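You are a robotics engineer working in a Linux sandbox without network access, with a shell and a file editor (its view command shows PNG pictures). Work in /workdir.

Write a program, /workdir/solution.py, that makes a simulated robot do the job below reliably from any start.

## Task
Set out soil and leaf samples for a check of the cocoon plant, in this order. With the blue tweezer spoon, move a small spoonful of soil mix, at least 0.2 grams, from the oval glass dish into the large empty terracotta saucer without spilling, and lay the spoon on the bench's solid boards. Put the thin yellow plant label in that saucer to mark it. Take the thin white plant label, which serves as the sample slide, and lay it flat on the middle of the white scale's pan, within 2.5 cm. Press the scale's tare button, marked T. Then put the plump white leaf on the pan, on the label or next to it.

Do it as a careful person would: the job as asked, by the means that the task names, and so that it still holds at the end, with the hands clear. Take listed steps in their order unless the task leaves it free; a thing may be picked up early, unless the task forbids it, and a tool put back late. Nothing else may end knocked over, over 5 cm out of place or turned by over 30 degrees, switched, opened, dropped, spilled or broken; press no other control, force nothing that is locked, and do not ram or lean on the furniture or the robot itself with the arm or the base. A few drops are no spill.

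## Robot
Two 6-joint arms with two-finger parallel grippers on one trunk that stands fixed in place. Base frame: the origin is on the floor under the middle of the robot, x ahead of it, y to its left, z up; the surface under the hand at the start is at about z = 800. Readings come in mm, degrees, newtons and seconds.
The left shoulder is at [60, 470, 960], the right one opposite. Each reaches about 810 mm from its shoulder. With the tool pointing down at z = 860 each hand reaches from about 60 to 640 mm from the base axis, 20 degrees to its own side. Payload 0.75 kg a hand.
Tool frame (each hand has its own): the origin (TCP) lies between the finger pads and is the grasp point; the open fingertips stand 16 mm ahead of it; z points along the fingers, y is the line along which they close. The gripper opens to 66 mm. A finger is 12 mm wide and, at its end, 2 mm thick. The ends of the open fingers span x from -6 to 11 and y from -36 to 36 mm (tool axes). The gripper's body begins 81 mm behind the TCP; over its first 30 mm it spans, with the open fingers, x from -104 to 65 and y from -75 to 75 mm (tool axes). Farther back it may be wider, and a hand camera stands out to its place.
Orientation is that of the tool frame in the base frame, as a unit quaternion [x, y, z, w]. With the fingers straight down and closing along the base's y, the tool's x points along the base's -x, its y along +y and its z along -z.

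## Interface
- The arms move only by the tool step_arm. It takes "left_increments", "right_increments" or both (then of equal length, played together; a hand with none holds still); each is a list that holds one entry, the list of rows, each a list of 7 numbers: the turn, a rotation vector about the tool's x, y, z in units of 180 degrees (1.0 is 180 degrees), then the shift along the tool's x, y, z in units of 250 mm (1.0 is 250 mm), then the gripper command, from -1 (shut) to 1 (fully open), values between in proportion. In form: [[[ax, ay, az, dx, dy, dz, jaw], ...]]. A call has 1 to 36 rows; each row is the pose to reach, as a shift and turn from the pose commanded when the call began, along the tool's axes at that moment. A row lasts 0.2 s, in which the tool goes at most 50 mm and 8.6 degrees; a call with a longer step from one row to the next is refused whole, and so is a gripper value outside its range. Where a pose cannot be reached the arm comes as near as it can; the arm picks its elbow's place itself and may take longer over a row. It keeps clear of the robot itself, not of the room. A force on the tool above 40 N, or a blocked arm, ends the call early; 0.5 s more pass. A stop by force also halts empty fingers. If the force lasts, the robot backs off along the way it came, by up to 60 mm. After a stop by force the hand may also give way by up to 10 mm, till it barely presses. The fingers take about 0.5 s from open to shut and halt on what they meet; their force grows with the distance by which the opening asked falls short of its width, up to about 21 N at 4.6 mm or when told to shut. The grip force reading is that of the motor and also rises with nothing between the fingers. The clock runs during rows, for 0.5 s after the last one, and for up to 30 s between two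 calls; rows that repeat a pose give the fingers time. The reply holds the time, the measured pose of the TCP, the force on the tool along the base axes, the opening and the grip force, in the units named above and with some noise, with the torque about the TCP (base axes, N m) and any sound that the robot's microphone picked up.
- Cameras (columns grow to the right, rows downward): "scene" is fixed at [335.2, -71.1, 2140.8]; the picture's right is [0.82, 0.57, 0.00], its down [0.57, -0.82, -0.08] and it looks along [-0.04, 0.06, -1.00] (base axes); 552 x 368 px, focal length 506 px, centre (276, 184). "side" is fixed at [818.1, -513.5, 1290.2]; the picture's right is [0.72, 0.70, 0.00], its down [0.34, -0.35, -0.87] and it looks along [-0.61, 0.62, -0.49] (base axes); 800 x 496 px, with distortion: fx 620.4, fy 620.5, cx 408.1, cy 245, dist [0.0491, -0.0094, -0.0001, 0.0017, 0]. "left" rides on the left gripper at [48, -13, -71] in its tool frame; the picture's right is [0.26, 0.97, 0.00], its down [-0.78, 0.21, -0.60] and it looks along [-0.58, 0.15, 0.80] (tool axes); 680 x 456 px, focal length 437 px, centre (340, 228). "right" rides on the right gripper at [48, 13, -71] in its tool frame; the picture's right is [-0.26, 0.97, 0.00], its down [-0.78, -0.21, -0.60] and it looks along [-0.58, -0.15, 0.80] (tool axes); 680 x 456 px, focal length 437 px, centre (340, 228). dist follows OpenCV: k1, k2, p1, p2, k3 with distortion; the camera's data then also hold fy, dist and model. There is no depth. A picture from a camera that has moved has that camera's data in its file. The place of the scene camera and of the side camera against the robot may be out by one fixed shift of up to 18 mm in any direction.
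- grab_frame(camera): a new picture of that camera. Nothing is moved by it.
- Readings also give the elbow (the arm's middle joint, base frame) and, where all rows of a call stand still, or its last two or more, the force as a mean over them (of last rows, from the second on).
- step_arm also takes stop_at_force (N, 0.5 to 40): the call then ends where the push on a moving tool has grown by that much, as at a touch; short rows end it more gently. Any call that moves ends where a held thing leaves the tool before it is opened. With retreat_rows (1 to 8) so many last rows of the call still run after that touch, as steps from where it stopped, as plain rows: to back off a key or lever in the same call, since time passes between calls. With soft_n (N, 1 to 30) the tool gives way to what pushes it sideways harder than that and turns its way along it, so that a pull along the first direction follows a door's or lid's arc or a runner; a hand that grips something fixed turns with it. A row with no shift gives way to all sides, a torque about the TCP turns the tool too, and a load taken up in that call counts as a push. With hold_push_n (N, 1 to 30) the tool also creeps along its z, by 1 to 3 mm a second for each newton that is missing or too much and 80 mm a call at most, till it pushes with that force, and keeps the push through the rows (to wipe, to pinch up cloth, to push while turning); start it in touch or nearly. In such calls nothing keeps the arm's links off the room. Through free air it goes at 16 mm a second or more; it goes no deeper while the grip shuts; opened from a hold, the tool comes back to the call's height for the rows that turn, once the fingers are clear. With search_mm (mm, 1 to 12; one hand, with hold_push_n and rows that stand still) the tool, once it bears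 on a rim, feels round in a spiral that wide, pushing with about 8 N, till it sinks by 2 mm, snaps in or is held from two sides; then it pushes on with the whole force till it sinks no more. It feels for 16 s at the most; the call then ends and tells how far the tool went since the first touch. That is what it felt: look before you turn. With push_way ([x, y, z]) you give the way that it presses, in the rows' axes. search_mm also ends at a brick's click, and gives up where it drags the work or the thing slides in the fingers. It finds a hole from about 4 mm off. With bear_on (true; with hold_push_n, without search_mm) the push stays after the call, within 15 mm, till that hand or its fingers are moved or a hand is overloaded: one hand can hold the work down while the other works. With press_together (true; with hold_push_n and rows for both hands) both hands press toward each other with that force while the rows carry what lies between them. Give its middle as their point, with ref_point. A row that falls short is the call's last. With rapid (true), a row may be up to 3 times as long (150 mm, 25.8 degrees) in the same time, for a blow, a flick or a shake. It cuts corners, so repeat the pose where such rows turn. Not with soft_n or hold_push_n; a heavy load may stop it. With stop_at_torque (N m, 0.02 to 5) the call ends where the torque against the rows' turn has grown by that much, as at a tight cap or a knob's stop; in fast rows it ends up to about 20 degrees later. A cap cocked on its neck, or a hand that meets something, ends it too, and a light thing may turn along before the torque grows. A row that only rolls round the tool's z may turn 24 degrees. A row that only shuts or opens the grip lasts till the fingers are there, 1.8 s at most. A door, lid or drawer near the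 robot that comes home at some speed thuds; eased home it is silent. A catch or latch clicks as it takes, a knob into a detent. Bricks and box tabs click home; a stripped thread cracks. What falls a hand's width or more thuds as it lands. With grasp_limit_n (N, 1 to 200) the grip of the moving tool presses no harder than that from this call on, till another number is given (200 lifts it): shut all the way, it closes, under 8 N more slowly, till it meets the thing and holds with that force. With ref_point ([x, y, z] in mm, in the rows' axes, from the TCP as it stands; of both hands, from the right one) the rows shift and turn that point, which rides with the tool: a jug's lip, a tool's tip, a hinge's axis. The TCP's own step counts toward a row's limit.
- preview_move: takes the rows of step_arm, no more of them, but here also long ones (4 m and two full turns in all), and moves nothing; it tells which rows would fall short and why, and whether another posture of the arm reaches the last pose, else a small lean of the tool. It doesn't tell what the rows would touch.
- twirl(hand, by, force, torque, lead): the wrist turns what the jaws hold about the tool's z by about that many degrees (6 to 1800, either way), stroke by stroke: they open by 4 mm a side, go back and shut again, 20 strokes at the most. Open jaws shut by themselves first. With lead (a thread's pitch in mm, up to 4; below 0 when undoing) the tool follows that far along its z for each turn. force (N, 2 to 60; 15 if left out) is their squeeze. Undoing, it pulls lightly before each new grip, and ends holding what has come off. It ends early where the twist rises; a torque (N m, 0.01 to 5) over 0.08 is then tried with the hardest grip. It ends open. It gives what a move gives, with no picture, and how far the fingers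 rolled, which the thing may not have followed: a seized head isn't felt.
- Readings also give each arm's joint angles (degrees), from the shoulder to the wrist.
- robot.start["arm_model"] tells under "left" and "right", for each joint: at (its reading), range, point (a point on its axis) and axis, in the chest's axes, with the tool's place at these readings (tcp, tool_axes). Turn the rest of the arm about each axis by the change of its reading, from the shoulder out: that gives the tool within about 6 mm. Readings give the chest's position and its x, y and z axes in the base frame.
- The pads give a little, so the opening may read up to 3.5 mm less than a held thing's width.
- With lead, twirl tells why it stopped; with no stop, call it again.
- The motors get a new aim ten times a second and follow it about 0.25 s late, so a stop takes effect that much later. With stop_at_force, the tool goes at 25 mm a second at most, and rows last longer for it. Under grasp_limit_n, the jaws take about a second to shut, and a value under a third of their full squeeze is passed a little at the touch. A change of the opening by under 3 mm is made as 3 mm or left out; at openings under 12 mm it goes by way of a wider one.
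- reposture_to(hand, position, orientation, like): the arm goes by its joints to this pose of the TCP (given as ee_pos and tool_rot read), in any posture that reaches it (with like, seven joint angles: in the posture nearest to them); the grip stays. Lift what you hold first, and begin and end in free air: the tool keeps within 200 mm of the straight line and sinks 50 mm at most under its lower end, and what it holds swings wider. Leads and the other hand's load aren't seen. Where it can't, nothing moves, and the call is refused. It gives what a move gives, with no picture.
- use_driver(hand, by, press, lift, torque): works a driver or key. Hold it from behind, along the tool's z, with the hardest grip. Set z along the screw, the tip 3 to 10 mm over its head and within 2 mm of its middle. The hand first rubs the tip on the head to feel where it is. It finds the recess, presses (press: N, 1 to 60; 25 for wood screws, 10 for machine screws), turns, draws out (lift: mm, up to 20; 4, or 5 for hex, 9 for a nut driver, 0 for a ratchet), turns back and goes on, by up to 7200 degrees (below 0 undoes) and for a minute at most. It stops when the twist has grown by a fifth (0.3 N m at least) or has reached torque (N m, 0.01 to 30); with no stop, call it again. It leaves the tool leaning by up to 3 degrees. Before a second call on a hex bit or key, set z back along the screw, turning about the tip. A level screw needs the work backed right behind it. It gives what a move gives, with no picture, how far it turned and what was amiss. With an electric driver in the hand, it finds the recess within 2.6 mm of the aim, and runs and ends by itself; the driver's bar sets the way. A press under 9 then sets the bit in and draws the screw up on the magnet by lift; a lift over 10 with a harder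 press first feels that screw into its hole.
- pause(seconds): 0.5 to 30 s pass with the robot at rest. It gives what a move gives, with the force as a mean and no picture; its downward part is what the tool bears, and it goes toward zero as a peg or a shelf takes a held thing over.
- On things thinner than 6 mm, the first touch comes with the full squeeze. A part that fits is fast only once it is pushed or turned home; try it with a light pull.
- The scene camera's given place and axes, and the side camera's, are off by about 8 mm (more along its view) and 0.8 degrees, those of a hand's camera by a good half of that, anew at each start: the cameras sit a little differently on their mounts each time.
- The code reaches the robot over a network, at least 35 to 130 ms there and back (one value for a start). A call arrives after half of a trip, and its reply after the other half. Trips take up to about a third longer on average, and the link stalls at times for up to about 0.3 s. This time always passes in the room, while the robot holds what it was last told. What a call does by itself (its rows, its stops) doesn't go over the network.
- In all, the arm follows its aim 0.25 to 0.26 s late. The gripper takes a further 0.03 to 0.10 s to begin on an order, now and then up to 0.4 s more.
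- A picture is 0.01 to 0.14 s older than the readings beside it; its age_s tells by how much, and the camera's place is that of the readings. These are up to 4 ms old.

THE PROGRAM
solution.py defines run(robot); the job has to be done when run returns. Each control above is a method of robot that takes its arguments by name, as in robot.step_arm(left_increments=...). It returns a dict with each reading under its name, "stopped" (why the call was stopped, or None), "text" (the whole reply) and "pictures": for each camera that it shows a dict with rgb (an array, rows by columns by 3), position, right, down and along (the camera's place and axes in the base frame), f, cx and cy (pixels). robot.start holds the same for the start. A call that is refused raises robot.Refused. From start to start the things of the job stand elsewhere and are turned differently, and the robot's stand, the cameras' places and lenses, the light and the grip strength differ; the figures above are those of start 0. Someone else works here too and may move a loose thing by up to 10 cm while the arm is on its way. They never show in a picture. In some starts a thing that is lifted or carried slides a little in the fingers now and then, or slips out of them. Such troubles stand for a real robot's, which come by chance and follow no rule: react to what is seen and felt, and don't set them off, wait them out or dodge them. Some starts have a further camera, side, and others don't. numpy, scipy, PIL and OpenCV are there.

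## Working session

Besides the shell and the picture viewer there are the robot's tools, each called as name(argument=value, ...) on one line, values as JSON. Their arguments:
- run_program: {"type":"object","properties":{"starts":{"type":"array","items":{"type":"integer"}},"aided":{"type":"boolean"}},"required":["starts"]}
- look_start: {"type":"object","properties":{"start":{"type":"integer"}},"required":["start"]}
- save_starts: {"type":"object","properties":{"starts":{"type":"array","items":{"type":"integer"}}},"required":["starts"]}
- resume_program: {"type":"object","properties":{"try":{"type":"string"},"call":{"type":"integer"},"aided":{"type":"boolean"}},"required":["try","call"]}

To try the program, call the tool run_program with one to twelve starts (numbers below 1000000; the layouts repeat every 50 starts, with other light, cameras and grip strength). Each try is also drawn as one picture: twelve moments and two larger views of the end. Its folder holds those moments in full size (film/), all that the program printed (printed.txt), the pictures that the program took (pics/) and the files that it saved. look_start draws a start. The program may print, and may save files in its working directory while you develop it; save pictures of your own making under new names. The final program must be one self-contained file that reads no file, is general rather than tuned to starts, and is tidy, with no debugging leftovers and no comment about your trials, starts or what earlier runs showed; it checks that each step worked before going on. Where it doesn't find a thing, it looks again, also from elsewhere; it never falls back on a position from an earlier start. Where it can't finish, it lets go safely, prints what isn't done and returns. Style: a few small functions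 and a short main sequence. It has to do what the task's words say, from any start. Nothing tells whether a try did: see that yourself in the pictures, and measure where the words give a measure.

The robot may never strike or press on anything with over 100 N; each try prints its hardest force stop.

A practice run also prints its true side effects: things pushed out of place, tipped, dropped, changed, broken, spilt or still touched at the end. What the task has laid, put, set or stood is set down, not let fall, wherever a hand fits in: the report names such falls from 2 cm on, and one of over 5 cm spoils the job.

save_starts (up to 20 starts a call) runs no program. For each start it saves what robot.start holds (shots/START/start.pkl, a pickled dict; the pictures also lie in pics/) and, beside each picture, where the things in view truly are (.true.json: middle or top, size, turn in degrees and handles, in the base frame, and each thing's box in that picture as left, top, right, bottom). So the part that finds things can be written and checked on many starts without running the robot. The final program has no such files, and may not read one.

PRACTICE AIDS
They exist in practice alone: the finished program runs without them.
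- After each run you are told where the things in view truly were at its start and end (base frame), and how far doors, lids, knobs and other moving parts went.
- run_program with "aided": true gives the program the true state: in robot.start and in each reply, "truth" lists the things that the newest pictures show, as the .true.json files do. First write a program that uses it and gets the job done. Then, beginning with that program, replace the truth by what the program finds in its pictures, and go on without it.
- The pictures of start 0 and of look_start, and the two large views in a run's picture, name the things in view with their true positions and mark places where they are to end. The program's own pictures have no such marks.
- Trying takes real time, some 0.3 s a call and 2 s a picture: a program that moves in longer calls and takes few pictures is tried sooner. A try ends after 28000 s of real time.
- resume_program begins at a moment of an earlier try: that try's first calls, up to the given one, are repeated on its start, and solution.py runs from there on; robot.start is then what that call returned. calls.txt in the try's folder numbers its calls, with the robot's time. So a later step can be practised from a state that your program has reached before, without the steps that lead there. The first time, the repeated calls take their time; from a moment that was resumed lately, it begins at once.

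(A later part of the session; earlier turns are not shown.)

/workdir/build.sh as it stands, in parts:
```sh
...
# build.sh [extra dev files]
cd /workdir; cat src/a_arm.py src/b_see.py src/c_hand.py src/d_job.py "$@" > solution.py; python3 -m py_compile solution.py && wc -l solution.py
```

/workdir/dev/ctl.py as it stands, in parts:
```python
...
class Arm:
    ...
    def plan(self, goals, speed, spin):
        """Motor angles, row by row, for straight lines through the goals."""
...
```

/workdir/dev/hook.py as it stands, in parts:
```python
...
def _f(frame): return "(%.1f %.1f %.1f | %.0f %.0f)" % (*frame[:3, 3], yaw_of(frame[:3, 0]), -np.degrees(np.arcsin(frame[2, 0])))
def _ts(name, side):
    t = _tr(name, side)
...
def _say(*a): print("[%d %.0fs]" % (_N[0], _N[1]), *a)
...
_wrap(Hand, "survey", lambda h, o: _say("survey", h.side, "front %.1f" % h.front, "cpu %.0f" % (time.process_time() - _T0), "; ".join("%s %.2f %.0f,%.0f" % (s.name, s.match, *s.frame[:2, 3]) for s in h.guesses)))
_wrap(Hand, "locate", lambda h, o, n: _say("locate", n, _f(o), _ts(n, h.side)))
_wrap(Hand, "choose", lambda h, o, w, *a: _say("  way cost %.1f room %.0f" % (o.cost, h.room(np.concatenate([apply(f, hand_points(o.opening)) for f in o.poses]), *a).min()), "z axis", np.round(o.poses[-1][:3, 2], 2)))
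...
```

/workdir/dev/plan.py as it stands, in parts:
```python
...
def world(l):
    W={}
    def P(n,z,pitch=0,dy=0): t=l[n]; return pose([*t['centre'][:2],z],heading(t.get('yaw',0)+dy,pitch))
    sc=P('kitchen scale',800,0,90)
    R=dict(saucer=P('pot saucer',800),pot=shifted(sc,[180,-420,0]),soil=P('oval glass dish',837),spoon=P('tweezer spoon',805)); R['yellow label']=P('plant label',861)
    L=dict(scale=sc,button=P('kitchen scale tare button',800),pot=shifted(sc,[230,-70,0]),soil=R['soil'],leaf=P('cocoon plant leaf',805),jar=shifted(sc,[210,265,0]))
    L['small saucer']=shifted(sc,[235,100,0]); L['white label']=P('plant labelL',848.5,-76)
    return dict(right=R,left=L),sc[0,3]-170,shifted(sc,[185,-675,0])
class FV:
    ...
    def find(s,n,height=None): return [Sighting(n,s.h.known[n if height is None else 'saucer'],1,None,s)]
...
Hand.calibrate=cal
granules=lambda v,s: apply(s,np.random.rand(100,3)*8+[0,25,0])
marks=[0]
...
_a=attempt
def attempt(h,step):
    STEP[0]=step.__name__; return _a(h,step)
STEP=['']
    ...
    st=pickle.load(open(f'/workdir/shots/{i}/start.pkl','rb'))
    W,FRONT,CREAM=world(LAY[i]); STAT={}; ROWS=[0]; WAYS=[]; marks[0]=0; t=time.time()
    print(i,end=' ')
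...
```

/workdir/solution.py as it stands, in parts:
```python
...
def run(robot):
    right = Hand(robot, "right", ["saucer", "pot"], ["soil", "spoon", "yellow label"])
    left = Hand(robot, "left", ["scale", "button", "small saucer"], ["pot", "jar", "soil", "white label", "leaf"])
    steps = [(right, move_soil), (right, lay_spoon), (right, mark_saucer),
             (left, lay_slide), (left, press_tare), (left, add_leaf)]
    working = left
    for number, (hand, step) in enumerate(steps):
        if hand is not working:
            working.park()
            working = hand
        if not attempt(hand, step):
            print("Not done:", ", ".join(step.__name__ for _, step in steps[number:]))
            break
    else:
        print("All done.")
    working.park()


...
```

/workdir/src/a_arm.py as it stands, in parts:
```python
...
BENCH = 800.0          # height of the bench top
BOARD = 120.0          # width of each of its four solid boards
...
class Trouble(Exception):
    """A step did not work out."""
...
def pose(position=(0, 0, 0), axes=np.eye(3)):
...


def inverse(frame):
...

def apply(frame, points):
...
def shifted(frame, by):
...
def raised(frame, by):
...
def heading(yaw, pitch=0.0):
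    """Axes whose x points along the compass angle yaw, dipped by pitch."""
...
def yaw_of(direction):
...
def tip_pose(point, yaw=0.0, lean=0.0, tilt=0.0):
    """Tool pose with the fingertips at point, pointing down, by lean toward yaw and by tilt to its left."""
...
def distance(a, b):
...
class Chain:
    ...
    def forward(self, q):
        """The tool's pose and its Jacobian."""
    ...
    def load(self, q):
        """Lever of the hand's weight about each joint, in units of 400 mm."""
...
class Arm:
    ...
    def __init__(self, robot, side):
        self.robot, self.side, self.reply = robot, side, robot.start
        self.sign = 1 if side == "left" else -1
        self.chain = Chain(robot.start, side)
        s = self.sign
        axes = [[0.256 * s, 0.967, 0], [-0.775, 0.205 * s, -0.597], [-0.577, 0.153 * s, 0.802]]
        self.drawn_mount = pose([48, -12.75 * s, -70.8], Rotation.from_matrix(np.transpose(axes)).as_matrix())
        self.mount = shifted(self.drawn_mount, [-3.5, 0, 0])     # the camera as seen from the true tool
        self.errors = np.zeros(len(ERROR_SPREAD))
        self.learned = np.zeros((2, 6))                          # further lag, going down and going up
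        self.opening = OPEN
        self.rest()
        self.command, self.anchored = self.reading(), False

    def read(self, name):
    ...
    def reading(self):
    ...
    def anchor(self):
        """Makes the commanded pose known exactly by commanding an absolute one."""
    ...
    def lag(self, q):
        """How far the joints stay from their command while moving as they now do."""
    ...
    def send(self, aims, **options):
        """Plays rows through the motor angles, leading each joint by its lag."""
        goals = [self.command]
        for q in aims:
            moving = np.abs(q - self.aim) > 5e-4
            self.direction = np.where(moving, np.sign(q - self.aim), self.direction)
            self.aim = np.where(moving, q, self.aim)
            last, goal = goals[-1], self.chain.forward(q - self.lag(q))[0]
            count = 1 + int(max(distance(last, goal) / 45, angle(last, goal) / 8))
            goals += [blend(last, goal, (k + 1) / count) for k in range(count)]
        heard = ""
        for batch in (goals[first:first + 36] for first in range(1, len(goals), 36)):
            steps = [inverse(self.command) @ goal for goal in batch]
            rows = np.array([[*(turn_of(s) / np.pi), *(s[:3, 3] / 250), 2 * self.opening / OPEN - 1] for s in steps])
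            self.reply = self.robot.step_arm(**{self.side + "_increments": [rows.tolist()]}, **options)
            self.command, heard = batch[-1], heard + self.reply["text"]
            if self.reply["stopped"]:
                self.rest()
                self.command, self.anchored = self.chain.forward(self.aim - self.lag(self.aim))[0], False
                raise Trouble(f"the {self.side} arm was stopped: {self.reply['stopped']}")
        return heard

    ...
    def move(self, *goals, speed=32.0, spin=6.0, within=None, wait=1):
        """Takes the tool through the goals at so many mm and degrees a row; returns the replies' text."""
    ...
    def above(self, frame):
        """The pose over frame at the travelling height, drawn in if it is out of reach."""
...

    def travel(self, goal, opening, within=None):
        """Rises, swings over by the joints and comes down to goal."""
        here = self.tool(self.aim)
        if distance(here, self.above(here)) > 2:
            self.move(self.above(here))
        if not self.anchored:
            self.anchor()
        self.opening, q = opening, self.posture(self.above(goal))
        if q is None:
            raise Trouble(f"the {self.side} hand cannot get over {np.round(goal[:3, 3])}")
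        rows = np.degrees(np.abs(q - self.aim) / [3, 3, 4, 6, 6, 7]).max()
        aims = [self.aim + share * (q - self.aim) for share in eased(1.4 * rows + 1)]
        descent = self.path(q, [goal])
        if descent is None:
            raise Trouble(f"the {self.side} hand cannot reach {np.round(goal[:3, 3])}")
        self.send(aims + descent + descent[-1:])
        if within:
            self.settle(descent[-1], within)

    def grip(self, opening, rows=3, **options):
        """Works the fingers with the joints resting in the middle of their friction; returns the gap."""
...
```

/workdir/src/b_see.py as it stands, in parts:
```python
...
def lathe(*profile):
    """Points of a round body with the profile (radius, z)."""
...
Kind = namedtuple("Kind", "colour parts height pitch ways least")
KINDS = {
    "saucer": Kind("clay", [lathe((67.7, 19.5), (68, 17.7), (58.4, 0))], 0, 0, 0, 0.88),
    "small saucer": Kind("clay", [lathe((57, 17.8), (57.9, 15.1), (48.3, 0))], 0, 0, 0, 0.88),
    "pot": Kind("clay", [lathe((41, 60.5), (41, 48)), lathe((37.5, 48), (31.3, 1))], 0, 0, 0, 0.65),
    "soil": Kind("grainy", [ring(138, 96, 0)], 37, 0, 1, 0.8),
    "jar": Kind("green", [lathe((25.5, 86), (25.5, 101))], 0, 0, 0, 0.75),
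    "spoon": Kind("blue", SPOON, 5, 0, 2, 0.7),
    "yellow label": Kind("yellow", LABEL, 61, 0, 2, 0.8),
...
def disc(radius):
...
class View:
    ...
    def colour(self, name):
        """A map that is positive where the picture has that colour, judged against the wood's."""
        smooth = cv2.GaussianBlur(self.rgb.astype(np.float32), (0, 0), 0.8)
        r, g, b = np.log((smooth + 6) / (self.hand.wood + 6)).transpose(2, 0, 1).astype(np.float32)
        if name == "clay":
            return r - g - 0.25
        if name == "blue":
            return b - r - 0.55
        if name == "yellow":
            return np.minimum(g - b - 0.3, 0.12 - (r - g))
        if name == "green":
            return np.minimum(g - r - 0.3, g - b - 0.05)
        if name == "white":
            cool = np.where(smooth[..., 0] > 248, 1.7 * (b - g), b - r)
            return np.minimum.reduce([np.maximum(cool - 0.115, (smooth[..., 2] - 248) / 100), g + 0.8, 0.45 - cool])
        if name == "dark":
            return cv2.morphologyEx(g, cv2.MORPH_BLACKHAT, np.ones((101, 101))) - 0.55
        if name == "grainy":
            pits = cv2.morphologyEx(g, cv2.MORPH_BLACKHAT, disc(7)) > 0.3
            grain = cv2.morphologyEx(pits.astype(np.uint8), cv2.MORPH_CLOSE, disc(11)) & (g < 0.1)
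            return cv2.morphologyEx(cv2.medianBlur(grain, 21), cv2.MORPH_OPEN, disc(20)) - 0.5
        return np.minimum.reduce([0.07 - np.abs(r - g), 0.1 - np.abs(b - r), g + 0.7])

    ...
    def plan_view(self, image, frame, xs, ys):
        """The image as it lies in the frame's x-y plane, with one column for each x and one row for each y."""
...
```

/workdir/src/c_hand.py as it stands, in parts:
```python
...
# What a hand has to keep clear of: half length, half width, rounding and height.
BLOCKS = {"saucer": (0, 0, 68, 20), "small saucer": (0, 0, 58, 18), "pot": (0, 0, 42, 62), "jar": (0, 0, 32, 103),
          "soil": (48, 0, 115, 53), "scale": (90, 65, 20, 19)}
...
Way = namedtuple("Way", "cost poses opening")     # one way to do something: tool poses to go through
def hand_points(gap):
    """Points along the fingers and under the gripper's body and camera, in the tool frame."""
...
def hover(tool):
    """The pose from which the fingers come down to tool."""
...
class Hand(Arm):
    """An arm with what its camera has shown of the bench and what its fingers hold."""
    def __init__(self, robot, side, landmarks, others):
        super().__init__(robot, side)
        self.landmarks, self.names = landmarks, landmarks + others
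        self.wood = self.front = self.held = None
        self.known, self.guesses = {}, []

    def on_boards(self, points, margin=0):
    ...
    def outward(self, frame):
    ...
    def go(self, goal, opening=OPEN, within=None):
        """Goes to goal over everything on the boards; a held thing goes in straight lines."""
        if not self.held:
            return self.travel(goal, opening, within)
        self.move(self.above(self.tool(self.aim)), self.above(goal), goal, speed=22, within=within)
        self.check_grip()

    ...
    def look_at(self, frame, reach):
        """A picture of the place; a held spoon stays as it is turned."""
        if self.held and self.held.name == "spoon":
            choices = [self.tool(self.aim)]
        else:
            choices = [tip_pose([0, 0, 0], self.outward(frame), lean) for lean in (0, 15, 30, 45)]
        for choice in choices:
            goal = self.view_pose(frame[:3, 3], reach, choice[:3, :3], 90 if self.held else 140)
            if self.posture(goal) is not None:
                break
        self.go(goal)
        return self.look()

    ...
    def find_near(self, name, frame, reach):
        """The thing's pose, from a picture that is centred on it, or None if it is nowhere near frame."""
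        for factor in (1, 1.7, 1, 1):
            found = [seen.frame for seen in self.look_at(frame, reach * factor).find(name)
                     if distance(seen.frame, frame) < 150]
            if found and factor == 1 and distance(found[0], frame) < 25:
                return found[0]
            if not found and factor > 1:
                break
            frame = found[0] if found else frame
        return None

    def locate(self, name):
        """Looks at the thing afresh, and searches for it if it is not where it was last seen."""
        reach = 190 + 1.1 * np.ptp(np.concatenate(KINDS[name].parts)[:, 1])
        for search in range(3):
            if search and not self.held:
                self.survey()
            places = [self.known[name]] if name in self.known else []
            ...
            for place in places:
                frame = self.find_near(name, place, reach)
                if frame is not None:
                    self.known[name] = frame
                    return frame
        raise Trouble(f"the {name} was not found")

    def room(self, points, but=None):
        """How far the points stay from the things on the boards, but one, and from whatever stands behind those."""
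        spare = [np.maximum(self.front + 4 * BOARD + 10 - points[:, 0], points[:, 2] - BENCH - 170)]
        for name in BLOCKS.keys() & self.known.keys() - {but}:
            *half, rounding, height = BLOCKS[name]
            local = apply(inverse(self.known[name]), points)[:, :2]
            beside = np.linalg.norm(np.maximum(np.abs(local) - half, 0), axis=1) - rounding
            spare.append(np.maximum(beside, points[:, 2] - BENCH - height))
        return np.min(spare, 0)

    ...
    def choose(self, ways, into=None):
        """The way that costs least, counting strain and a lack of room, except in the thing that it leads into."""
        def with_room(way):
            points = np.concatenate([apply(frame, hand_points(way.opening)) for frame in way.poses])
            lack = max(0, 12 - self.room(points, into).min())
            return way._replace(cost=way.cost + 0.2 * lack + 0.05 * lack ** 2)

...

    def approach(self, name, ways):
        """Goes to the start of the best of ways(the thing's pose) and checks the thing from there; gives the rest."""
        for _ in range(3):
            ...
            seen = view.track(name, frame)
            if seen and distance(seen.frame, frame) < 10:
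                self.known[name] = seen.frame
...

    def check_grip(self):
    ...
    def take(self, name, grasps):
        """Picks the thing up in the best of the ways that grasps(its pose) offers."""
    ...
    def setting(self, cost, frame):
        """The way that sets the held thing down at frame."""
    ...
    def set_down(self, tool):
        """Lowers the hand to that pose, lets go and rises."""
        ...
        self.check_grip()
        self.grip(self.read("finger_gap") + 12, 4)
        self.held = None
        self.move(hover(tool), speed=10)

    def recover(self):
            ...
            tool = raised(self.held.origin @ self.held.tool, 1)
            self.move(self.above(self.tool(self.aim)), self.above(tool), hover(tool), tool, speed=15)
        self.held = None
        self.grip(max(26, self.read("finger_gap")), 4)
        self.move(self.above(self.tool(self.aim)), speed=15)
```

```bash
cd /workdir && mkdir -p old && cp -r src old/src_0245 && python3 - <<'E'
import re
def sub(path, a, b, n=1):
    s=open(path).read(); assert s.count(a)>=1, (path,a); s=s.replace(a,b) if n==0 else s.replace(a,b,n); open(path,'w').write(s)
A,B,C='src/a_arm.py','src/b_see.py','src/c_hand.py'
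sub(A,"self.command, self.anchored = self.chain.forward(self.aim - self.lag(self.aim))[0], False","self.command, self.anchored = self.reading(), False")
sub(A,'''    def travel(self, goal, opening, within=None):
        """Rises, swings over by the joints and comes down to goal."""
        here = self.tool(self.aim)
        if distance(here, self.above(here)) > 2:
            self.move(self.above(here))
        if not self.anchored:
            self.anchor()
''','''    def rise(self):
        here = self.tool(self.aim)
        if distance(here, self.above(here)) > 2:
            self.move(self.above(here), speed=22)
        if not self.anchored:
            self.anchor()

    def travel(self, goal, opening, within=None):
        """Rises, swings over by the joints and comes down to goal."""
        self.rise()
''')
sub(B,'''    "jar": Kind("green", [lathe((25.5, 86), (25.5, 101))], 0, 0, 0, 0.75),\n''','')
sub(B,'''        if name == "green":
            return np.minimum(g - r - 0.3, g - b - 0.05)
''','')
sub(C,''' "pot": (0, 0, 42, 62), "jar": (0, 0, 32, 103),''',''' "pot": (0, 0, 42, 62),''')
sub(C,'''        self.move(self.above(self.tool(self.aim)), self.above(goal), goal, speed=22, within=within)
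''','''        self.rise()
        self.move(self.above(goal), goal, speed=22, within=within)
''')
sub(C,'''        self.known, self.guesses = {}, []
''','''        self.known, self.guesses, self.loaded = {}, [], False
''')
sub(C,'''"""A picture of the place; a held spoon stays as it is turned."""
        if self.held and self.held.name == "spoon":''','''"""A picture of the place; a loaded spoon stays as it is turned."""
        if self.loaded:''')
sub(C,'''        """How far the points stay from the things on the boards, but one, and from whatever stands behind those."""
        spare = [np.maximum(self.front + 4 * BOARD + 10 - points[:, 0], points[:, 2] - BENCH - 170)]
        for name in BLOCKS.keys() & self.known.keys() - {but}:
''','''        """How far the points stay from the known things, but one, and from what may stand beyond them."""
        x, y, z = (points - [self.front, 0, BENCH]).T
        names = BLOCKS.keys() & self.known.keys()
        outermost = max([self.sign * self.known[name][1, 3] for name in names
                         if self.known[name][0, 3] > self.front + 2.7 * BOARD], default=0)
        spare = [np.maximum(4 * BOARD + 10 - x, z - 170),                                     # the rack behind
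                 np.maximum.reduce([2.4 * BOARD - x, outermost + 130 - self.sign * y, z - 120])]   # the row of pots
        for name in names - {but}:
''')
sub(C,"np.maximum(beside, points[:, 2] - BENCH - height)","np.maximum(beside, z - height)")
sub(C,'''        def with_room(way):
            points = np.concatenate([apply(frame, hand_points(way.opening)) for frame in way.poses])
''','''        load = apply(inverse(self.held.tool), np.concatenate(KINDS[self.held.name].parts)) if self.held else np.zeros((0, 3))

        def with_room(way):
            points = np.concatenate([apply(frame, np.r_[hand_points(way.opening), load]) for frame in way.poses])
''')
sub(C,'''            self.move(self.above(self.tool(self.aim)), self.above(tool), hover(tool), tool, speed=15)
        self.held = None
        self.grip(max(26, self.read("finger_gap")), 4)
        self.move(self.above(self.tool(self.aim)), speed=15)''','''            self.rise()
            self.move(self.above(tool), hover(tool), tool, speed=15, within=1)
        self.held, self.loaded = None, False
        self.grip(max(26, self.read("finger_gap")), 4)
        self.rise()''')
E
cat > src/d_job.py <<'E'


# ---------------------------------------------------------------- the job

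LIP = pose([-71, 0, 0])       # the spoon's frame as seen from the lip of its bowl
FLOOR = 5.0                   # height of the saucer's floor
TWO_GRAINS = 150              # square mm that two of the largest grains cover, each of nearly 0.2 g
# The lip's way through the soil and over the saucer's floor: distance along the heading, height and pitch.
SCOOP = [(-30, 53, 15), (-30, 28, 35), (-15, 8, 35), (12, -17, 35), (22, -17, 25), (25, 8, 10), (27, 38, -4)]
POUR = [(0, 70, -4), (2, 32, 0), (7, 23, 30), (10, 23, 60), (12, 23, 90)]
SPOON_POINTS = np.concatenate([np.linspace([-73, y, 0], [71, y, 0], 12) for y in (-10, 10)])


def wrapped(degrees):
    return (degrees + 180) % 360 - 180


def grasp_way(cost, tool, opening):
    return Way(cost, [hover(tool), tool], opening)


def spoon_grasps(frame):
    """By the neck, if possible with the fingers leaning so far toward the bowl that it can be dipped and tipped."""
    return [grasp_way(abs(lean - 38) / 5, tip_pose(apply(frame, [10, 0, -1]), yaw_of(frame[:3, 0]), lean), 26)
            for lean in (38, 20, 10, 0, -15)]


def spoon_course(point, yaw, course):
    """The spoon's poses when its lip follows a course that is laid out from the point."""
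    return [pose(point, heading(yaw)) @ pose([along, 0, z], heading(0, pitch)) @ LIP for along, z, pitch in course]


def scoops(hand, soil):
    """Strokes in which the spoon stays clear of the dish's wall, the more central the better."""
    for dx, dy, yaw in product(range(-90, 91, 15), range(-60, 61, 15), range(0, 180, 15)):
        spoons = spoon_course(apply(soil, [dx, dy, 0]), yaw, SCOOP)
        points = np.concatenate([apply(spoon, SPOON_POINTS) for spoon in spoons])
        low = apply(inverse(soil), points[points[:, 2] < BENCH + 62])
        outermost = np.hypot(low[:, 0] / 138, low[:, 1] / 96).max()
        if outermost < 0.9:
            yield Way(10 * max(outermost, 0.6) + abs(yaw - 75) / 60, [spoon @ hand.held.tool for spoon in spoons], 8)


def pours(hand, point):
    return [Way(abs(yaw - 90) / 30, [spoon @ hand.held.tool for spoon in spoon_course(point, yaw, POUR)], 8)
            for yaw in range(-30, 180, 10)]


def tip_out(hand, poses):
    hand.move(*poses, speed=7, spin=4, wait=4)
    hand.loaded = False
    hand.move(raised(poses[1], 60), speed=15)


def carry_spoonful(hand):
    """Scoops and pours; a spoonful that cannot be poured into the saucer goes back into the dish."""
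    hand.locate("soil")
    stroke = hand.approach("soil", lambda soil: scoops(hand, soil), 25)
    hand.loaded = True
    try:
        hand.move(*stroke, speed=6, spin=3)
        tip_out(hand, hand.approach("saucer", lambda saucer: pours(hand, apply(saucer, [0, 0, FLOOR]))))
    except Trouble:
        hand.check_grip()
        way = hand.choose(pours(hand, raised(hand.known["soil"], 20)[:3, 3]), "soil")
        hand.go(way.poses[0])
        tip_out(hand, way.poses[1:])
        raise


def lay_spoon(hand):
    """Lays the held spoon near its old place, along the boards and clear of everything else."""
    ways = []
    for yaw, dx, dy in product(range(70, 131, 15), range(-60, 61, 15), range(-150, 61, 15)):
        frame = pose([*hand.held.origin[:2, 3] + [dx, dy], BENCH + 6], heading(yaw))
        points = apply(frame, SPOON_POINTS)
        if hand.on_boards(points, -20).all() and hand.room(points).min() > 20:
            ways.append(hand.setting(abs(yaw - 100) / 15 + np.hypot(dx, dy) / 30, frame))
    over, tool = hand.choose(ways).poses
    hand.go(over)
    hand.set_down(tool)


def granules(view, saucer):
    """Points, one for each square mm, where the saucer's floor is covered by something grey or dark."""
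    floor, span = raised(saucer, FLOOR + 3), np.arange(-56, 56.1, 0.5)
    x, y = np.meshgrid(span, span)
    red = np.log(view.rgb[..., 0] + 10.0)
    dark = cv2.morphologyEx(view.plan_view(red, floor, span, span), cv2.MORPH_BLACKHAT, disc(20)) > 0.35
    grey = view.plan_view(view.colour("clay"), floor, span, span) < -0.1
    covered = (dark | grey) & (view.plan_view(view.free(), floor, span, span) > 0.99) & (np.hypot(x, y) < 54)
    covered = cv2.morphologyEx(covered.astype(np.uint8), cv2.MORPH_OPEN, disc(3)) > 0
    return apply(floor, np.c_[x[covered], y[covered], 0 * x[covered]])[::4]


def soil_in_saucer(hand):
    seen = hand.locate("saucer")
    return granules(seen.view, seen.frame)


def move_soil(hand):
    for _ in range(4):
        if len(soil_in_saucer(hand)) > TWO_GRAINS:
            return
        hand.take("spoon", spoon_grasps)
        if hand.held.tool[0, 2] < np.sin(np.radians(33)):
            lay_spoon(hand)
            hand.take("spoon", spoon_grasps)
        carry_spoonful(hand)
        lay_spoon(hand)
    raise Trouble("too little soil has reached the saucer")


def leave_spoon(hand):
    for _ in range(3):
        points = apply(hand.locate("spoon").frame, SPOON_POINTS)
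        if hand.on_boards(points).all() and hand.room(points).min() > 0:
            return
        hand.take("spoon", spoon_grasps)
        lay_spoon(hand)
    raise Trouble("the spoon does not lie on the boards")


def mark_saucer(hand):
    def grasps(frame):
        return [grasp_way(abs(wrapped(yaw - hand.outward(frame))) / 90 + abs(lean - 25) / 10,
                          tip_pose(apply(frame, [0, 0, -3.5]), yaw, lean), 30)
                for yaw in yaw_of(frame[:3, 0]) + np.array([0, 180]) for lean in (25, 15, 5)]

    def places(saucer):
        for swing, aside in product(range(-90, 91, 15), (0, 8, -8)):
            frame = pose([*saucer[:2, 3], BENCH + FLOOR + 7], heading(yaw_of(hand.held.origin[:3, 0]) + swing))
            frame = frame @ pose([0, aside, 0])
            x, y, _ = np.abs(apply(inverse(frame), apply(saucer, soil))).T
            yield hand.setting(abs(swing) / 60 + abs(aside) / 16 + np.sum(y < np.where(x < 12, 20, 10)) / 15, frame)

    soil = soil_in_saucer(hand)
    soil = apply(inverse(hand.known["saucer"]), soil)
    hand.take("yellow label", grasps)
    hand.set_down(*hand.approach("saucer", places))
    found = hand.look_at(hand.known["saucer"], 260).find("yellow label", FLOOR + 2)
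    if not found or distance(found[0].frame, hand.known["saucer"]) > 30:
        raise Trouble("the yellow label does not lie in the saucer")


def pan_of(hand, scale):
    """The frame of the pan's middle, with x pointing away from the scale's button."""
    away = apply(inverse(scale), hand.known["button"][:3, 3])[0] < 0
    return scale @ pose(axes=heading(0 if away else 180)) @ pose([18, 0, 17.8])


def marks_on_pan(hand):
    """A map of the pan, in half mm, of how much darker than its surroundings each spot is."""
    pan = pan_of(hand, hand.known["scale"])
    view, span = hand.look_at(pan, 260), np.arange(-62, 62.1, 0.5)
    grey = view.plan_view(view.grey(), pan, span, span)
    free = view.plan_view(view.free(), pan, span, span) > 0.99
    return cv2.morphologyEx(np.where(free, grey, np.median(grey[free])), cv2.MORPH_BLACKHAT, disc(25))


def lay_slide(hand):
    def grasps(frame):
        return [grasp_way(abs(lean - 60) / 5, tip_pose(apply(frame, [38, 0, -4]), yaw_of(frame[:3, 0]), lean), 32)
                for lean in (60, 50, 70)]

    def places(scale):
        centre = pan_of(hand, scale)[:3, 3] + [0, 0, 7]
        return [hand.setting(abs(swing) / 30, pose(centre, heading(yaw_of(hand.held.origin[:3, 0]) + swing)))
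                for swing in range(-90, 91, 15)]

    hand.locate("button")
    hand.locate("scale")
    hand.take("white label", grasps)
    hand.set_down(*hand.approach("scale", places))
    writing = np.argwhere(marks_on_pan(hand) > 0.5)[:, ::-1] / 2 - 62
    if len(writing) < 80 or np.linalg.norm(writing.mean(0)) > 35:
        raise Trouble("the white label does not lie on the middle of the pan")


def press_tare(hand):
    def presses(button):
        tools = [(abs(swing) / 45, tip_pose(apply(button, [0, 0, 20.5]), hand.outward(button) + swing))
                 for swing in (0, 45, -45)]
        return [Way(cost, [raised(tool, 25), tool], 20) for cost, tool in tools]

    hand.locate("button")
    tool, = hand.approach("button", presses)
    hand.grip(0, 4, grasp_limit_n=200)
    hand.move(raised(tool, 5), speed=8, within=1)
    clicked = any("click" in hand.move(raised(tool, -depth), speed=3) for depth in (3, 6, 9, 13, 17))
    hand.move(raised(tool, 30), speed=10)
    if not clicked:
        raise Trouble("the tare button did not click")


def add_leaf(hand):
    def grasps(frame):
        for flip, twist, lean, tilt in product((0, 180), (0, 20, -20, 40, -40), (10, -5, 25, -25, 40), (0, 10, -10, 20, -20)):
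            yaw = yaw_of(frame[:3, 0]) + flip + twist
            tool = tip_pose(frame[:3, 3], yaw, lean, tilt)
            tool = raised(tool, BENCH + 1 - apply(tool, hand_points(12))[:, 2].min())
            cost = abs(twist) / 10 + abs(lean - 10) / 20 + abs(tilt) / 5 + abs(wrapped(yaw - hand.outward(frame))) / 90
            yield grasp_way(cost, tool, 24 + 0.3 * abs(twist))

    def places(scale):
        pan = pan_of(hand, scale)
        slide = pose(pan[:3, 3], heading(yaw_of(hand.known["white label"][:3, 0])))
        for yaw, aside in product(range(0, 360, 30), (20, -20)):
            way = hand.setting(0, slide @ pose([0, aside, 6.5], heading(yaw)))
            twist = wrapped(yaw_of(way.poses[0][:3, 1]) - 90 - hand.outward(pan))
            yield way._replace(cost=2 * abs(np.sin(np.radians(yaw))) + abs(twist) / 90)

    before = marks_on_pan(hand)
    hand.take("leaf", grasps)
    hand.set_down(*hand.approach("scale", places))
    new = marks_on_pan(hand) - cv2.dilate(before, disc(5))
    if np.sum(new > 0.08) < 300:
        raise Trouble("the leaf does not lie on the pan")


def worked(robot, action, *arguments):
    try:
        action(*arguments)
        return True
    except (Trouble, robot.Refused, ValueError) as trouble:
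        print(f"{action.__name__}: {trouble}")
        return False


def attempt(robot, hand, step):
    """Tries a step a few times, letting go safely after each failure; tells whether it worked."""
    for _ in range(4):
        if (hand.front is not None or worked(robot, hand.survey)) and worked(robot, step, hand):
            return True
        worked(robot, hand.recover)
    return False


def run(robot):
    right = Hand(robot, "right", ["saucer", "pot"], ["soil", "spoon", "yellow label"])
    left = Hand(robot, "left", ["scale", "button", "small saucer"], ["pot", "soil", "white label", "leaf"])
    steps = [(right, move_soil, "soil into the saucer"), (right, leave_spoon, "spoon onto the boards"),
             (right, mark_saucer, "yellow label into the saucer"), (left, lay_slide, "white label onto the pan"),
             (left, press_tare, "tare"), (left, add_leaf, "leaf onto the pan")]
    working = left
    while steps:
        hand, step, _ = steps[0]
        if hand is not working:
            worked(robot, working.park)
            working = hand
        if not attempt(robot, hand, step):
            break
        steps.pop(0)
    worked(robot, working.park)
    print("Not done: " + ", ".join(words for *_, words in steps) if steps else "All done.")
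E
python3 - <<'E'
def sub(path, a, b, n=1):
    s=open(path).read(); assert s.count(a)>=1, (path,a); s=s.replace(a,b) if n==0 else s.replace(a,b,n); open(path,'w').write(s)
C='/workdir/src/c_hand.py'
sub(C,'''        """The thing's pose, from a picture that is centred on it, or None if it is nowhere near frame."""
        for factor in (1, 1.7, 1, 1):
            found = [seen.frame for seen in self.look_at(frame, reach * factor).find(name)
                     if distance(seen.frame, frame) < 150]
            if found and factor == 1 and distance(found[0], frame) < 25:
                return found[0]
            if not found and factor > 1:
                break
            frame = found[0] if found else frame
''','''        """The thing as a picture that is centred on it shows it, or None if it is nowhere near frame."""
        for factor in (1, 1.7, 1, 1):
            found = [seen for seen in self.look_at(frame, reach * factor).find(name)
                     if distance(seen.frame, frame) < 150]
            if found and factor == 1 and distance(found[0].frame, frame) < 25:
                return found[0]
            if not found and factor > 1:
                break
            frame = found[0].frame if found else frame
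''')
sub(C,'''                frame = self.find_near(name, place, reach)
                if frame is not None:
                    self.known[name] = frame
                    return frame
''','''                seen = self.find_near(name, place, reach)
                if seen:
                    self.known[name] = seen.frame
                    return seen
''')
sub(C,"def approach(self, name, ways):","def approach(self, name, ways, slack=10):")
sub(C,"if seen and distance(seen.frame, frame) < 10:","if seen and distance(seen.frame, frame) < slack:")
sub(C,'''        self.grip(self.read("finger_gap") + 12, 4)
        self.held = None
''','''        self.grip(self.read("finger_gap") + 12, 4)
        self.known[self.held.name], self.held = tool @ inverse(self.held.tool), None
''')
H='/workdir/dev/hook.py'
sub(H,'''_say("locate", n, _f(o), _ts(n, h.side))''','''_say("locate", n, _f(o.frame), "m%.2f" % o.match, _ts(n, h.side))''')
P='/workdir/dev/plan.py'
sub(P,",jar=shifted(sc,[210,265,0]))",")")
sub(P,"granules=lambda v,s: apply(s,np.random.rand(100,3)*8+[0,25,0])","GR=[0]\ndef granules(v,s):\n    GR[0]+=1; return apply(s,np.random.rand(200*(GR[0]>1),3)*8+[0,25,0])")
sub(P,"marks[0]=0;","marks[0]=0; GR[0]=0;")
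sub(P,'''def attempt(h,step):
    STEP[0]=step.__name__; return _a(h,step)''','''def attempt(r,h,step):
    STEP[0]=step.__name__; return _a(r,h,step)''')
E
(python3 dev/plan.py $(seq 0 24) > /tmp/p1.txt 2>&1 &  python3 dev/plan.py $(seq 25 49) > /tmp/p2.txt 2>&1; wait); cat /tmp/p1.txt /tmp/p2.txt | tr -d '\n' | sed -E 's/([0-9]s)([0-9]+ )/\1\n\2/g' | sed -e 's/All done.   //' -e "s/'//g" | cut -c1-230
```

```text
0  cream 39(move_soil, 358) q5 23(move_soil, 327) q4 99 soil -16 spoon 100 saucer -14 slide 0 tare -1 leaf 1 | ways 0.1 6.0 49.4 0.0 0.4 0.8 0.0 0.0 0.0 1.4 0.3 | rows 1233 3s
1  cream 22(move_soil, 372) q5 26(move_soil, 291) q4 89 soil -9 spoon 96 saucer -14 slide 0 tare -1 leaf 1 | ways 0.0 6.0 0.0 0.0 0.3 0.2 0.0 0.0 0.0 0.9 0.4 | rows 1242 3s
2  cream 9(move_soil, 341) q5 25(move_soil, 289) q4 99 soil -9 spoon 92 saucer -14 slide 0 tare -1 leaf 1 | ways 0.0 6.0 7.0 0.0 0.4 0.0 0.0 0.0 0.0 0.1 0.3 | rows 1185 3s
3  cream 33(move_soil, 457) q5 16(move_soil, 213) q4 89 soil -9 spoon 100 saucer -14 slide 0 tare -1 leaf 1 | ways 5.1 0.0 0.0 6.0 2.3 0.0 0.3 0.8 0.0 0.0 0.0 0.2 0.4 | rows 1318 3s
4  cream 15(move_soil, 329) q5 25(move_soil, 278) q4 99 soil -9 spoon 92 saucer -14 slide 0 tare -1 leaf 1 | ways 0.0 6.0 1.6 0.0 0.4 0.0 0.0 0.0 0.0 1.8 0.3 | rows 1206 3s
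5  cream 27(move_soil, 358) q5 24(mark_saucer, 628) q4 89 soil -9 spoon 107 saucer -14 slide 0 tare -1 leaf -0 | ways 0.7 6.0 5.8 0.0 0.3 0.9 0.0 0.0 0.0 6.4 1.0 | rows 1234 3s
6  cream 49(move_soil, 340) q5 25(move_soil, 289) q4 81 soil -9 spoon 100 saucer -14 slide 0 tare -1 leaf 1 | ways 0.0 6.0 0.3 0.0 0.3 1.0 0.0 0.0 0.0 1.1 0.4 | rows 1222 3s
7  cream 27(move_soil, 355) q5 24(mark_saucer, 625) q4 89 soil -9 spoon 102 saucer -14 slide 0 tare -1 leaf -0 | ways 0.0 6.0 5.8 0.0 0.3 0.9 0.0 0.0 0.0 7.4 0.4 | rows 1222 3s
8  cream 24(move_soil, 451) q5 16(move_soil, 210) q4 80 soil -9 spoon 92 saucer -14 slide 0 tare -1 leaf 0 | ways 5.1 0.0 0.0 6.0 0.0 0.0 0.3 0.8 0.0 0.0 0.0 6.6 0.5 | rows 1332 3s
9  cream 27(move_soil, 339) q5 22(add_leaf, 1148) q4 101 soil -9 spoon 96 saucer -14 slide 0 tare -1 leaf 1 | ways 0.0 6.0 5.9 0.0 0.3 0.9 0.0 0.0 0.0 2.8 0.6 | rows 1200 3s
10  cream 37(move_soil, 363) q5 26(move_soil, 286) q4 89 soil -9 spoon 92 saucer -14 slide 0 tare -1 leaf 1 | ways 0.9 6.0 0.3 0.2 0.3 0.8 0.0 0.0 0.0 0.1 0.4 | rows 1196 3s
11  cream 43(move_soil, 334) q5 26(move_soil, 283) q4 89 soil -9 spoon 92 saucer -14 slide 0 tare -1 leaf 1 | ways 0.0 6.0 0.0 0.0 0.3 0.0 0.0 0.0 0.0 1.5 0.4 | rows 1200 3s
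12  cream 39(move_soil, 379) q5 23(move_soil, 348) q4 99 soil -16 spoon 98 saucer -14 slide 0 tare -1 leaf 1 | ways 0.0 6.0 49.4 0.0 0.4 0.8 0.0 0.0 0.0 0.9 0.3 | rows 1230 3s
13  cream 27(move_soil, 357) q5 24(mark_saucer, 633) q4 89 soil -9 spoon 125 saucer -14 slide 0 tare -1 leaf 0 | ways 0.0 6.0 5.8 0.0 0.3 0.9 0.0 0.0 0.0 8.9 0.8 | rows 1251 3s
14  cream 27(move_soil, 347) q5 24(mark_saucer, 613) q4 89 soil -9 spoon 92 saucer -14 slide 0 tare -1 leaf 1 | ways 0.0 6.0 5.8 0.0 0.3 0.9 0.0 0.0 0.0 2.8 1.6 | rows 1243 3s
15  cream 49(move_soil, 358) q5 25(move_soil, 306) q4 81 soil -9 spoon 125 saucer -14 slide 0 tare -1 leaf 1 | ways 0.0 6.0 0.3 0.0 0.3 1.0 0.0 0.0 0.0 2.6 0.4 | rows 1249 3s
16  cream 27(move_soil, 362) q5 24(add_leaf, 1166) q4 84 soil -9 spoon 131 saucer -14 slide 0 tare -1 leaf -4 | ways 0.0 6.0 5.8 0.0 0.3 0.8 0.0 0.0 0.0 26.1 1.3 | rows 1229 3s
17  cream 32(move_soil, 348) q5 22(add_leaf, 1148) q4 82 soil -23 spoon 125 saucer -14 slide 0 tare -1 leaf 0 | ways 0.0 6.0 71.0 0.0 0.3 0.8 0.0 0.0 0.0 5.4 0.8 | rows 1205 3s
18  cream 32(move_soil, 346) q5 25(move_soil, 295) q4 82 soil -23 spoon 100 saucer -14 slide 0 tare -1 leaf 1 | ways 0.0 6.0 71.0 0.0 0.3 0.8 0.0 0.0 0.0 1.3 0.3 | rows 1206 3s
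19  cream -0(move_soil, 339) q5 25(move_soil, 287) q4 85 soil -27 spoon 94 saucer -14 slide 0 tare -1 leaf 1 | ways 0.0 6.0 81.6 0.0 0.3 0.0 0.0 0.0 0.0 0.9 0.3 | rows 1200 3s
20  cream 35(move_soil, 374) q5 26(move_soil, 297) q4 89 soil -9 spoon 109 saucer -14 slide 0 tare -1 leaf 1 | ways 0.0 6.0 0.3 0.0 0.3 0.5 0.0 0.0 0.0 1.8 0.4 | rows 1237 3s
21  cream 32(move_soil, 334) q5 24(move_soil, 220) q4 87 soil -23 spoon 92 saucer -14 slide 0 tare -1 leaf 1 | ways 0.1 7.0 71.0 0.0 0.3 0.8 0.0 0.0 0.0 0.1 0.3 | rows 1169 3s
22  cream 24(move_soil, 374) q5 28(mark_saucer, 628) q4 92 soil -9 spoon 109 saucer -14 slide 0 tare -1 leaf 1 | ways 0.0 6.0 0.0 0.0 0.3 0.2 0.0 0.0 0.0 1.4 0.4 | rows 1229 3s
23  cream 32(move_soil, 370) q5 31(move_soil, 294) q4 74 soil -9 spoon 109 saucer -14 slide 0 tare -1 leaf 0 | ways 0.0 6.0 0.3 0.0 0.3 0.8 0.0 0.0 0.0 4.9 0.4 | rows 1219 3s
24  cream 10(move_soil, 328) q5 11(move_soil, 196) q4 137 soil -9 spoon 107 saucer -14 slide 0 tare -1 leaf 1 | ways 2.3 6.0 8.2 0.0 0.3 0.6 0.0 0.0 0.0 3.8 0.5 | rows 1187 3s
25 move_soil: the right arm has no way to get there cream 96(move_soil, 73) q5 27(mark_saucer, 452) q4 92 soil 30 spoon 92 saucer -14 slide 0 tare -1 leaf 1 | ways 0.0 0.3 0.5 0.0 0.0 0.0 1.1 0.3 | rows 1039 3s
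26  cream 24(move_soil, 331) q5 22(move_soil, 217) q4 102 soil -9 spoon 92 saucer -14 slide 0 tare -1 leaf 1 | ways 0.5 6.0 16.0 0.0 0.3 0.0 0.0 0.0 0.0 0.9 0.4 | rows 1202 3s
27  cream 27(move_soil, 349) q5 24(mark_saucer, 614) q4 89 soil -9 spoon 95 saucer -14 slide 0 tare -1 leaf 1 | ways 0.7 6.0 5.8 0.5 0.3 0.9 0.0 0.0 0.0 0.0 0.4 | rows 1191 3s
28  cream 36(move_soil, 354) q5 25(move_soil, 302) q4 80 soil -9 spoon 109 saucer -14 slide 0 tare -1 leaf 1 | ways 0.0 6.0 0.3 0.0 0.3 0.8 0.0 0.0 0.0 2.0 0.4 | rows 1233 3s
29  cream 49(move_soil, 352) q5 25(move_soil, 301) q4 81 soil -9 spoon 109 saucer -14 slide 0 tare -1 leaf 0 | ways 0.0 6.0 0.3 0.0 0.3 1.0 0.0 0.0 0.0 5.3 0.4 | rows 1258 3s
30  cream 39(move_soil, 477) q5 21(move_soil, 210) q4 99 soil -16 spoon 92 saucer -14 slide 0 tare -1 leaf -0 | ways 4.3 0.0 0.0 6.0 49.4 0.0 0.4 0.8 0.0 0.0 0.0 6.5 1.0 | rows 1309 3s
31  cream 1(move_soil, 332) q5 22(move_soil, 219) q4 102 soil -11 spoon 92 saucer -14 slide 0 tare -1 leaf 0 | ways 0.5 6.0 31.1 0.0 0.3 0.8 0.0 0.0 0.0 4.8 0.4 | rows 1203 3s
32  cream -5(move_soil, 445) q5 23(move_soil, 207) q4 92 soil -48 spoon 92 saucer -14 slide 0 tare -1 leaf 1 | ways 3.9 0.0 0.0 8.2 190.1 0.0 0.3 0.5 0.0 0.0 0.0 1.3 0.3 | rows 1291 3s
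33  cream 39(move_soil, 371) q5 22(move_soil, 337) q4 99 soil -16 spoon 92 saucer -14 slide 0 tare -1 leaf 0 | ways 0.0 6.2 49.7 0.0 0.4 0.8 0.0 0.0 0.0 6.1 1.4 | rows 1246 3s
34  cream 40(move_soil, 337) q5 30(mark_saucer, 596) q4 82 soil -9 spoon 92 saucer -14 slide 0 tare -1 leaf 1 | ways 0.0 6.0 0.0 0.0 0.3 0.0 0.0 0.0 0.0 0.2 0.3 | rows 1168 3s
35  cream 49(move_soil, 351) q5 25(move_soil, 299) q4 81 soil -9 spoon 102 saucer -14 slide 0 tare -1 leaf 1 | ways 0.0 6.0 0.3 0.0 0.3 1.0 0.0 0.0 0.0 0.2 0.4 | rows 1196 3s
36  cream 31(move_soil, 342) q5 26(move_soil, 291) q4 89 soil -9 spoon 118 saucer -14 slide 0 tare -1 leaf 0 | ways 0.0 6.0 0.0 0.0 0.3 0.0 0.0 0.0 0.0 7.2 0.4 | rows 1227 3s
37  cream 32(move_soil, 354) q5 23(add_leaf, 1165) q4 92 soil -23 spoon 120 saucer -14 slide 0 tare -1 leaf 1 | ways 0.0 8.2 71.0 0.0 0.3 0.5 0.0 0.0 0.0 7.0 1.6 | rows 1225 3s
38  cream 39(move_soil, 366) q5 23(move_soil, 335) q4 99 soil -16 spoon 89 saucer -14 slide 0 tare -1 leaf 0 | ways 0.0 6.0 49.4 0.0 0.4 0.8 0.0 0.0 0.0 3.7 0.3 | rows 1221 3s
39  cream 27(move_soil, 344) q5 26(move_soil, 293) q4 89 soil -9 spoon 118 saucer -14 slide 0 tare -1 leaf 0 | ways 0.0 6.1 5.9 0.5 0.3 0.8 0.0 0.0 0.0 2.6 0.4 | rows 1225 3s
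40  cream 27(move_soil, 335) q5 17(add_leaf, 1107) q4 102 soil -9 spoon 92 saucer -14 slide 0 tare -1 leaf 1 | ways 0.5 6.0 5.9 0.0 0.3 0.9 0.0 0.0 0.0 3.6 1.1 | rows 1218 3s
41  cream 27(move_soil, 350) q5 26(move_soil, 299) q4 89 soil -9 spoon 116 saucer -14 slide 0 tare -1 leaf 1 | ways 0.0 6.0 2.3 0.0 0.3 0.0 0.0 0.0 0.0 0.3 0.4 | rows 1213 3s
42  cream 27(move_soil, 336) q5 26(move_soil, 284) q4 89 soil -9 spoon 92 saucer -14 slide 0 tare -1 leaf 1 | ways 0.0 6.0 5.9 0.0 0.3 0.8 0.0 0.0 0.0 1.5 0.4 | rows 1230 4s
43  cream 43(move_soil, 347) q5 25(mark_saucer, 621) q4 80 soil -9 spoon 118 saucer -14 slide 0 tare -1 leaf 1 | ways 0.0 6.0 0.3 0.0 0.3 0.0 0.0 0.0 0.0 0.3 0.4 | rows 1204 3s
44  cream 27(move_soil, 342) q5 24(mark_saucer, 615) q4 89 soil -9 spoon 121 saucer -14 slide 0 tare -1 leaf 1 | ways 0.0 6.0 5.9 0.0 0.3 0.9 0.0 0.0 0.0 5.0 0.4 | rows 1221 3s
45  cream 49(move_soil, 354) q5 25(move_soil, 303) q4 87 soil -9 spoon 130 saucer -14 slide 0 tare -1 leaf 0 | ways 0.0 6.0 0.3 0.0 0.3 0.8 0.0 0.0 0.0 3.6 0.4 | rows 1249 3s
46  cream 35(move_soil, 354) q5 26(move_soil, 303) q4 89 soil -9 spoon 100 saucer -14 slide 0 tare -1 leaf 1 | ways 0.0 6.0 0.3 0.0 0.3 0.0 0.0 0.0 0.0 0.1 0.4 | rows 1212 3s
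47  cream 32(move_soil, 338) q5 18(add_leaf, 1079) q4 82 soil -23 spoon 107 saucer -14 slide 0 tare -1 leaf 1 | ways 0.0 6.0 71.0 0.0 0.3 0.8 0.0 0.0 0.0 4.6 1.2 | rows 1191 3s
48  cream 27(move_soil, 351) q5 24(mark_saucer, 624) q4 89 soil -9 spoon 119 saucer -14 slide 0 tare -1 leaf 1 | ways 0.0 6.0 5.9 1.0 0.3 0.9 0.0 0.0 0.0 2.8 0.4 | rows 1217 3s
49  cream 25(move_soil, 340) q5 29(add_leaf, 1135) q4 82 soil -9 spoon 92 saucer -14 slide 0 tare -1 leaf 1 | ways 0.0 6.0 0.0 0.2 0.3 0.8 0.0 0.0 0.0 1.4 0.3 | rows 1192 3s
```

```bash
cd /workdir && cat > /tmp/g1.py <<'E'
exec(open('/workdir/dev/off.py').read())
ims=[]
for n in range(50):
    st=pickle.load(open(f'shots/{n}/start.pkl','rb'))
    if 'side' not in st['pictures']: continue
    p=st['pictures']['side']; T=pose(st['right_ee_pos'],Rotation.from_quat(st['right_tool_rot']).as_matrix())
    C=pose(p['position'],np.array([p['right'],p['down'],p['along']]).T)
    def pr(P):
        l=apply(inverse(C),apply(T,P)); return cv2.projectPoints(l,np.zeros(3),np.zeros(3),np.array([[p['f'],0,p['cx']],[0,p.get('fy',p['f']),p['cy']],[0,0,1.]]),np.array(p.get('dist',[0,0,0,0,0.])))[0][:,0]
    c=pr([[0,0,-60]])[0]; H,W=p['rgb'].shape[:2]
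    print(n,np.round(apply(inverse(T),p['position'])),c.round(),W,H)
    if not(60<c[1]<H-50): continue
    im=cv2.resize(p['rgb'][...,::-1],None,fx=3,fy=3,interpolation=cv2.INTER_CUBIC); im=(255*(im/255.)**.5).astype(np.uint8)
    for z,col in((-81,(0,0,255)),):
        cv2.polylines(im,[np.int32(3*pr([[-104,-75,z],[65,-75,z],[65,75,z],[-104,75,z]]))],True,col,1)
        cv2.polylines(im,[np.int32(3*pr([[-104,-30,z],[65,-30,z],[65,30,z],[-104,30,z]]))],True,(0,255,0),1)
        cv2.polylines(im,[np.int32(3*pr([[-40,-75,z],[40,-75,z],[40,75,z],[-40,75,z]]))],True,(255,0,0),1)
    for q in pr([[0,33,16],[0,-33,16]]): cv2.circle(im,tuple(np.int32(3*q)),3,(0,255,255),-1)
    x,y=np.int32(3*c); im=cv2.copyMakeBorder(im,300,300,400,400,0)[y:y+600,x:x+800]
    ims.append(im)
    if len(ims)==4: break
cv2.imwrite('view/a.png',np.vstack([np.hstack(ims[:2]),np.hstack(ims[2:4])]))
E
python3 /tmp/g1.py
```

```text
0 [-477. -415. -262.] [355. 118.] 800 496
1 [ 136.  927. -160.] [495.  74.] 800 496
2 [ -66.  877. -272.] [400. 115.] 800 496
3 [-384. -509. -182.] [380.  82.] 800 496
```

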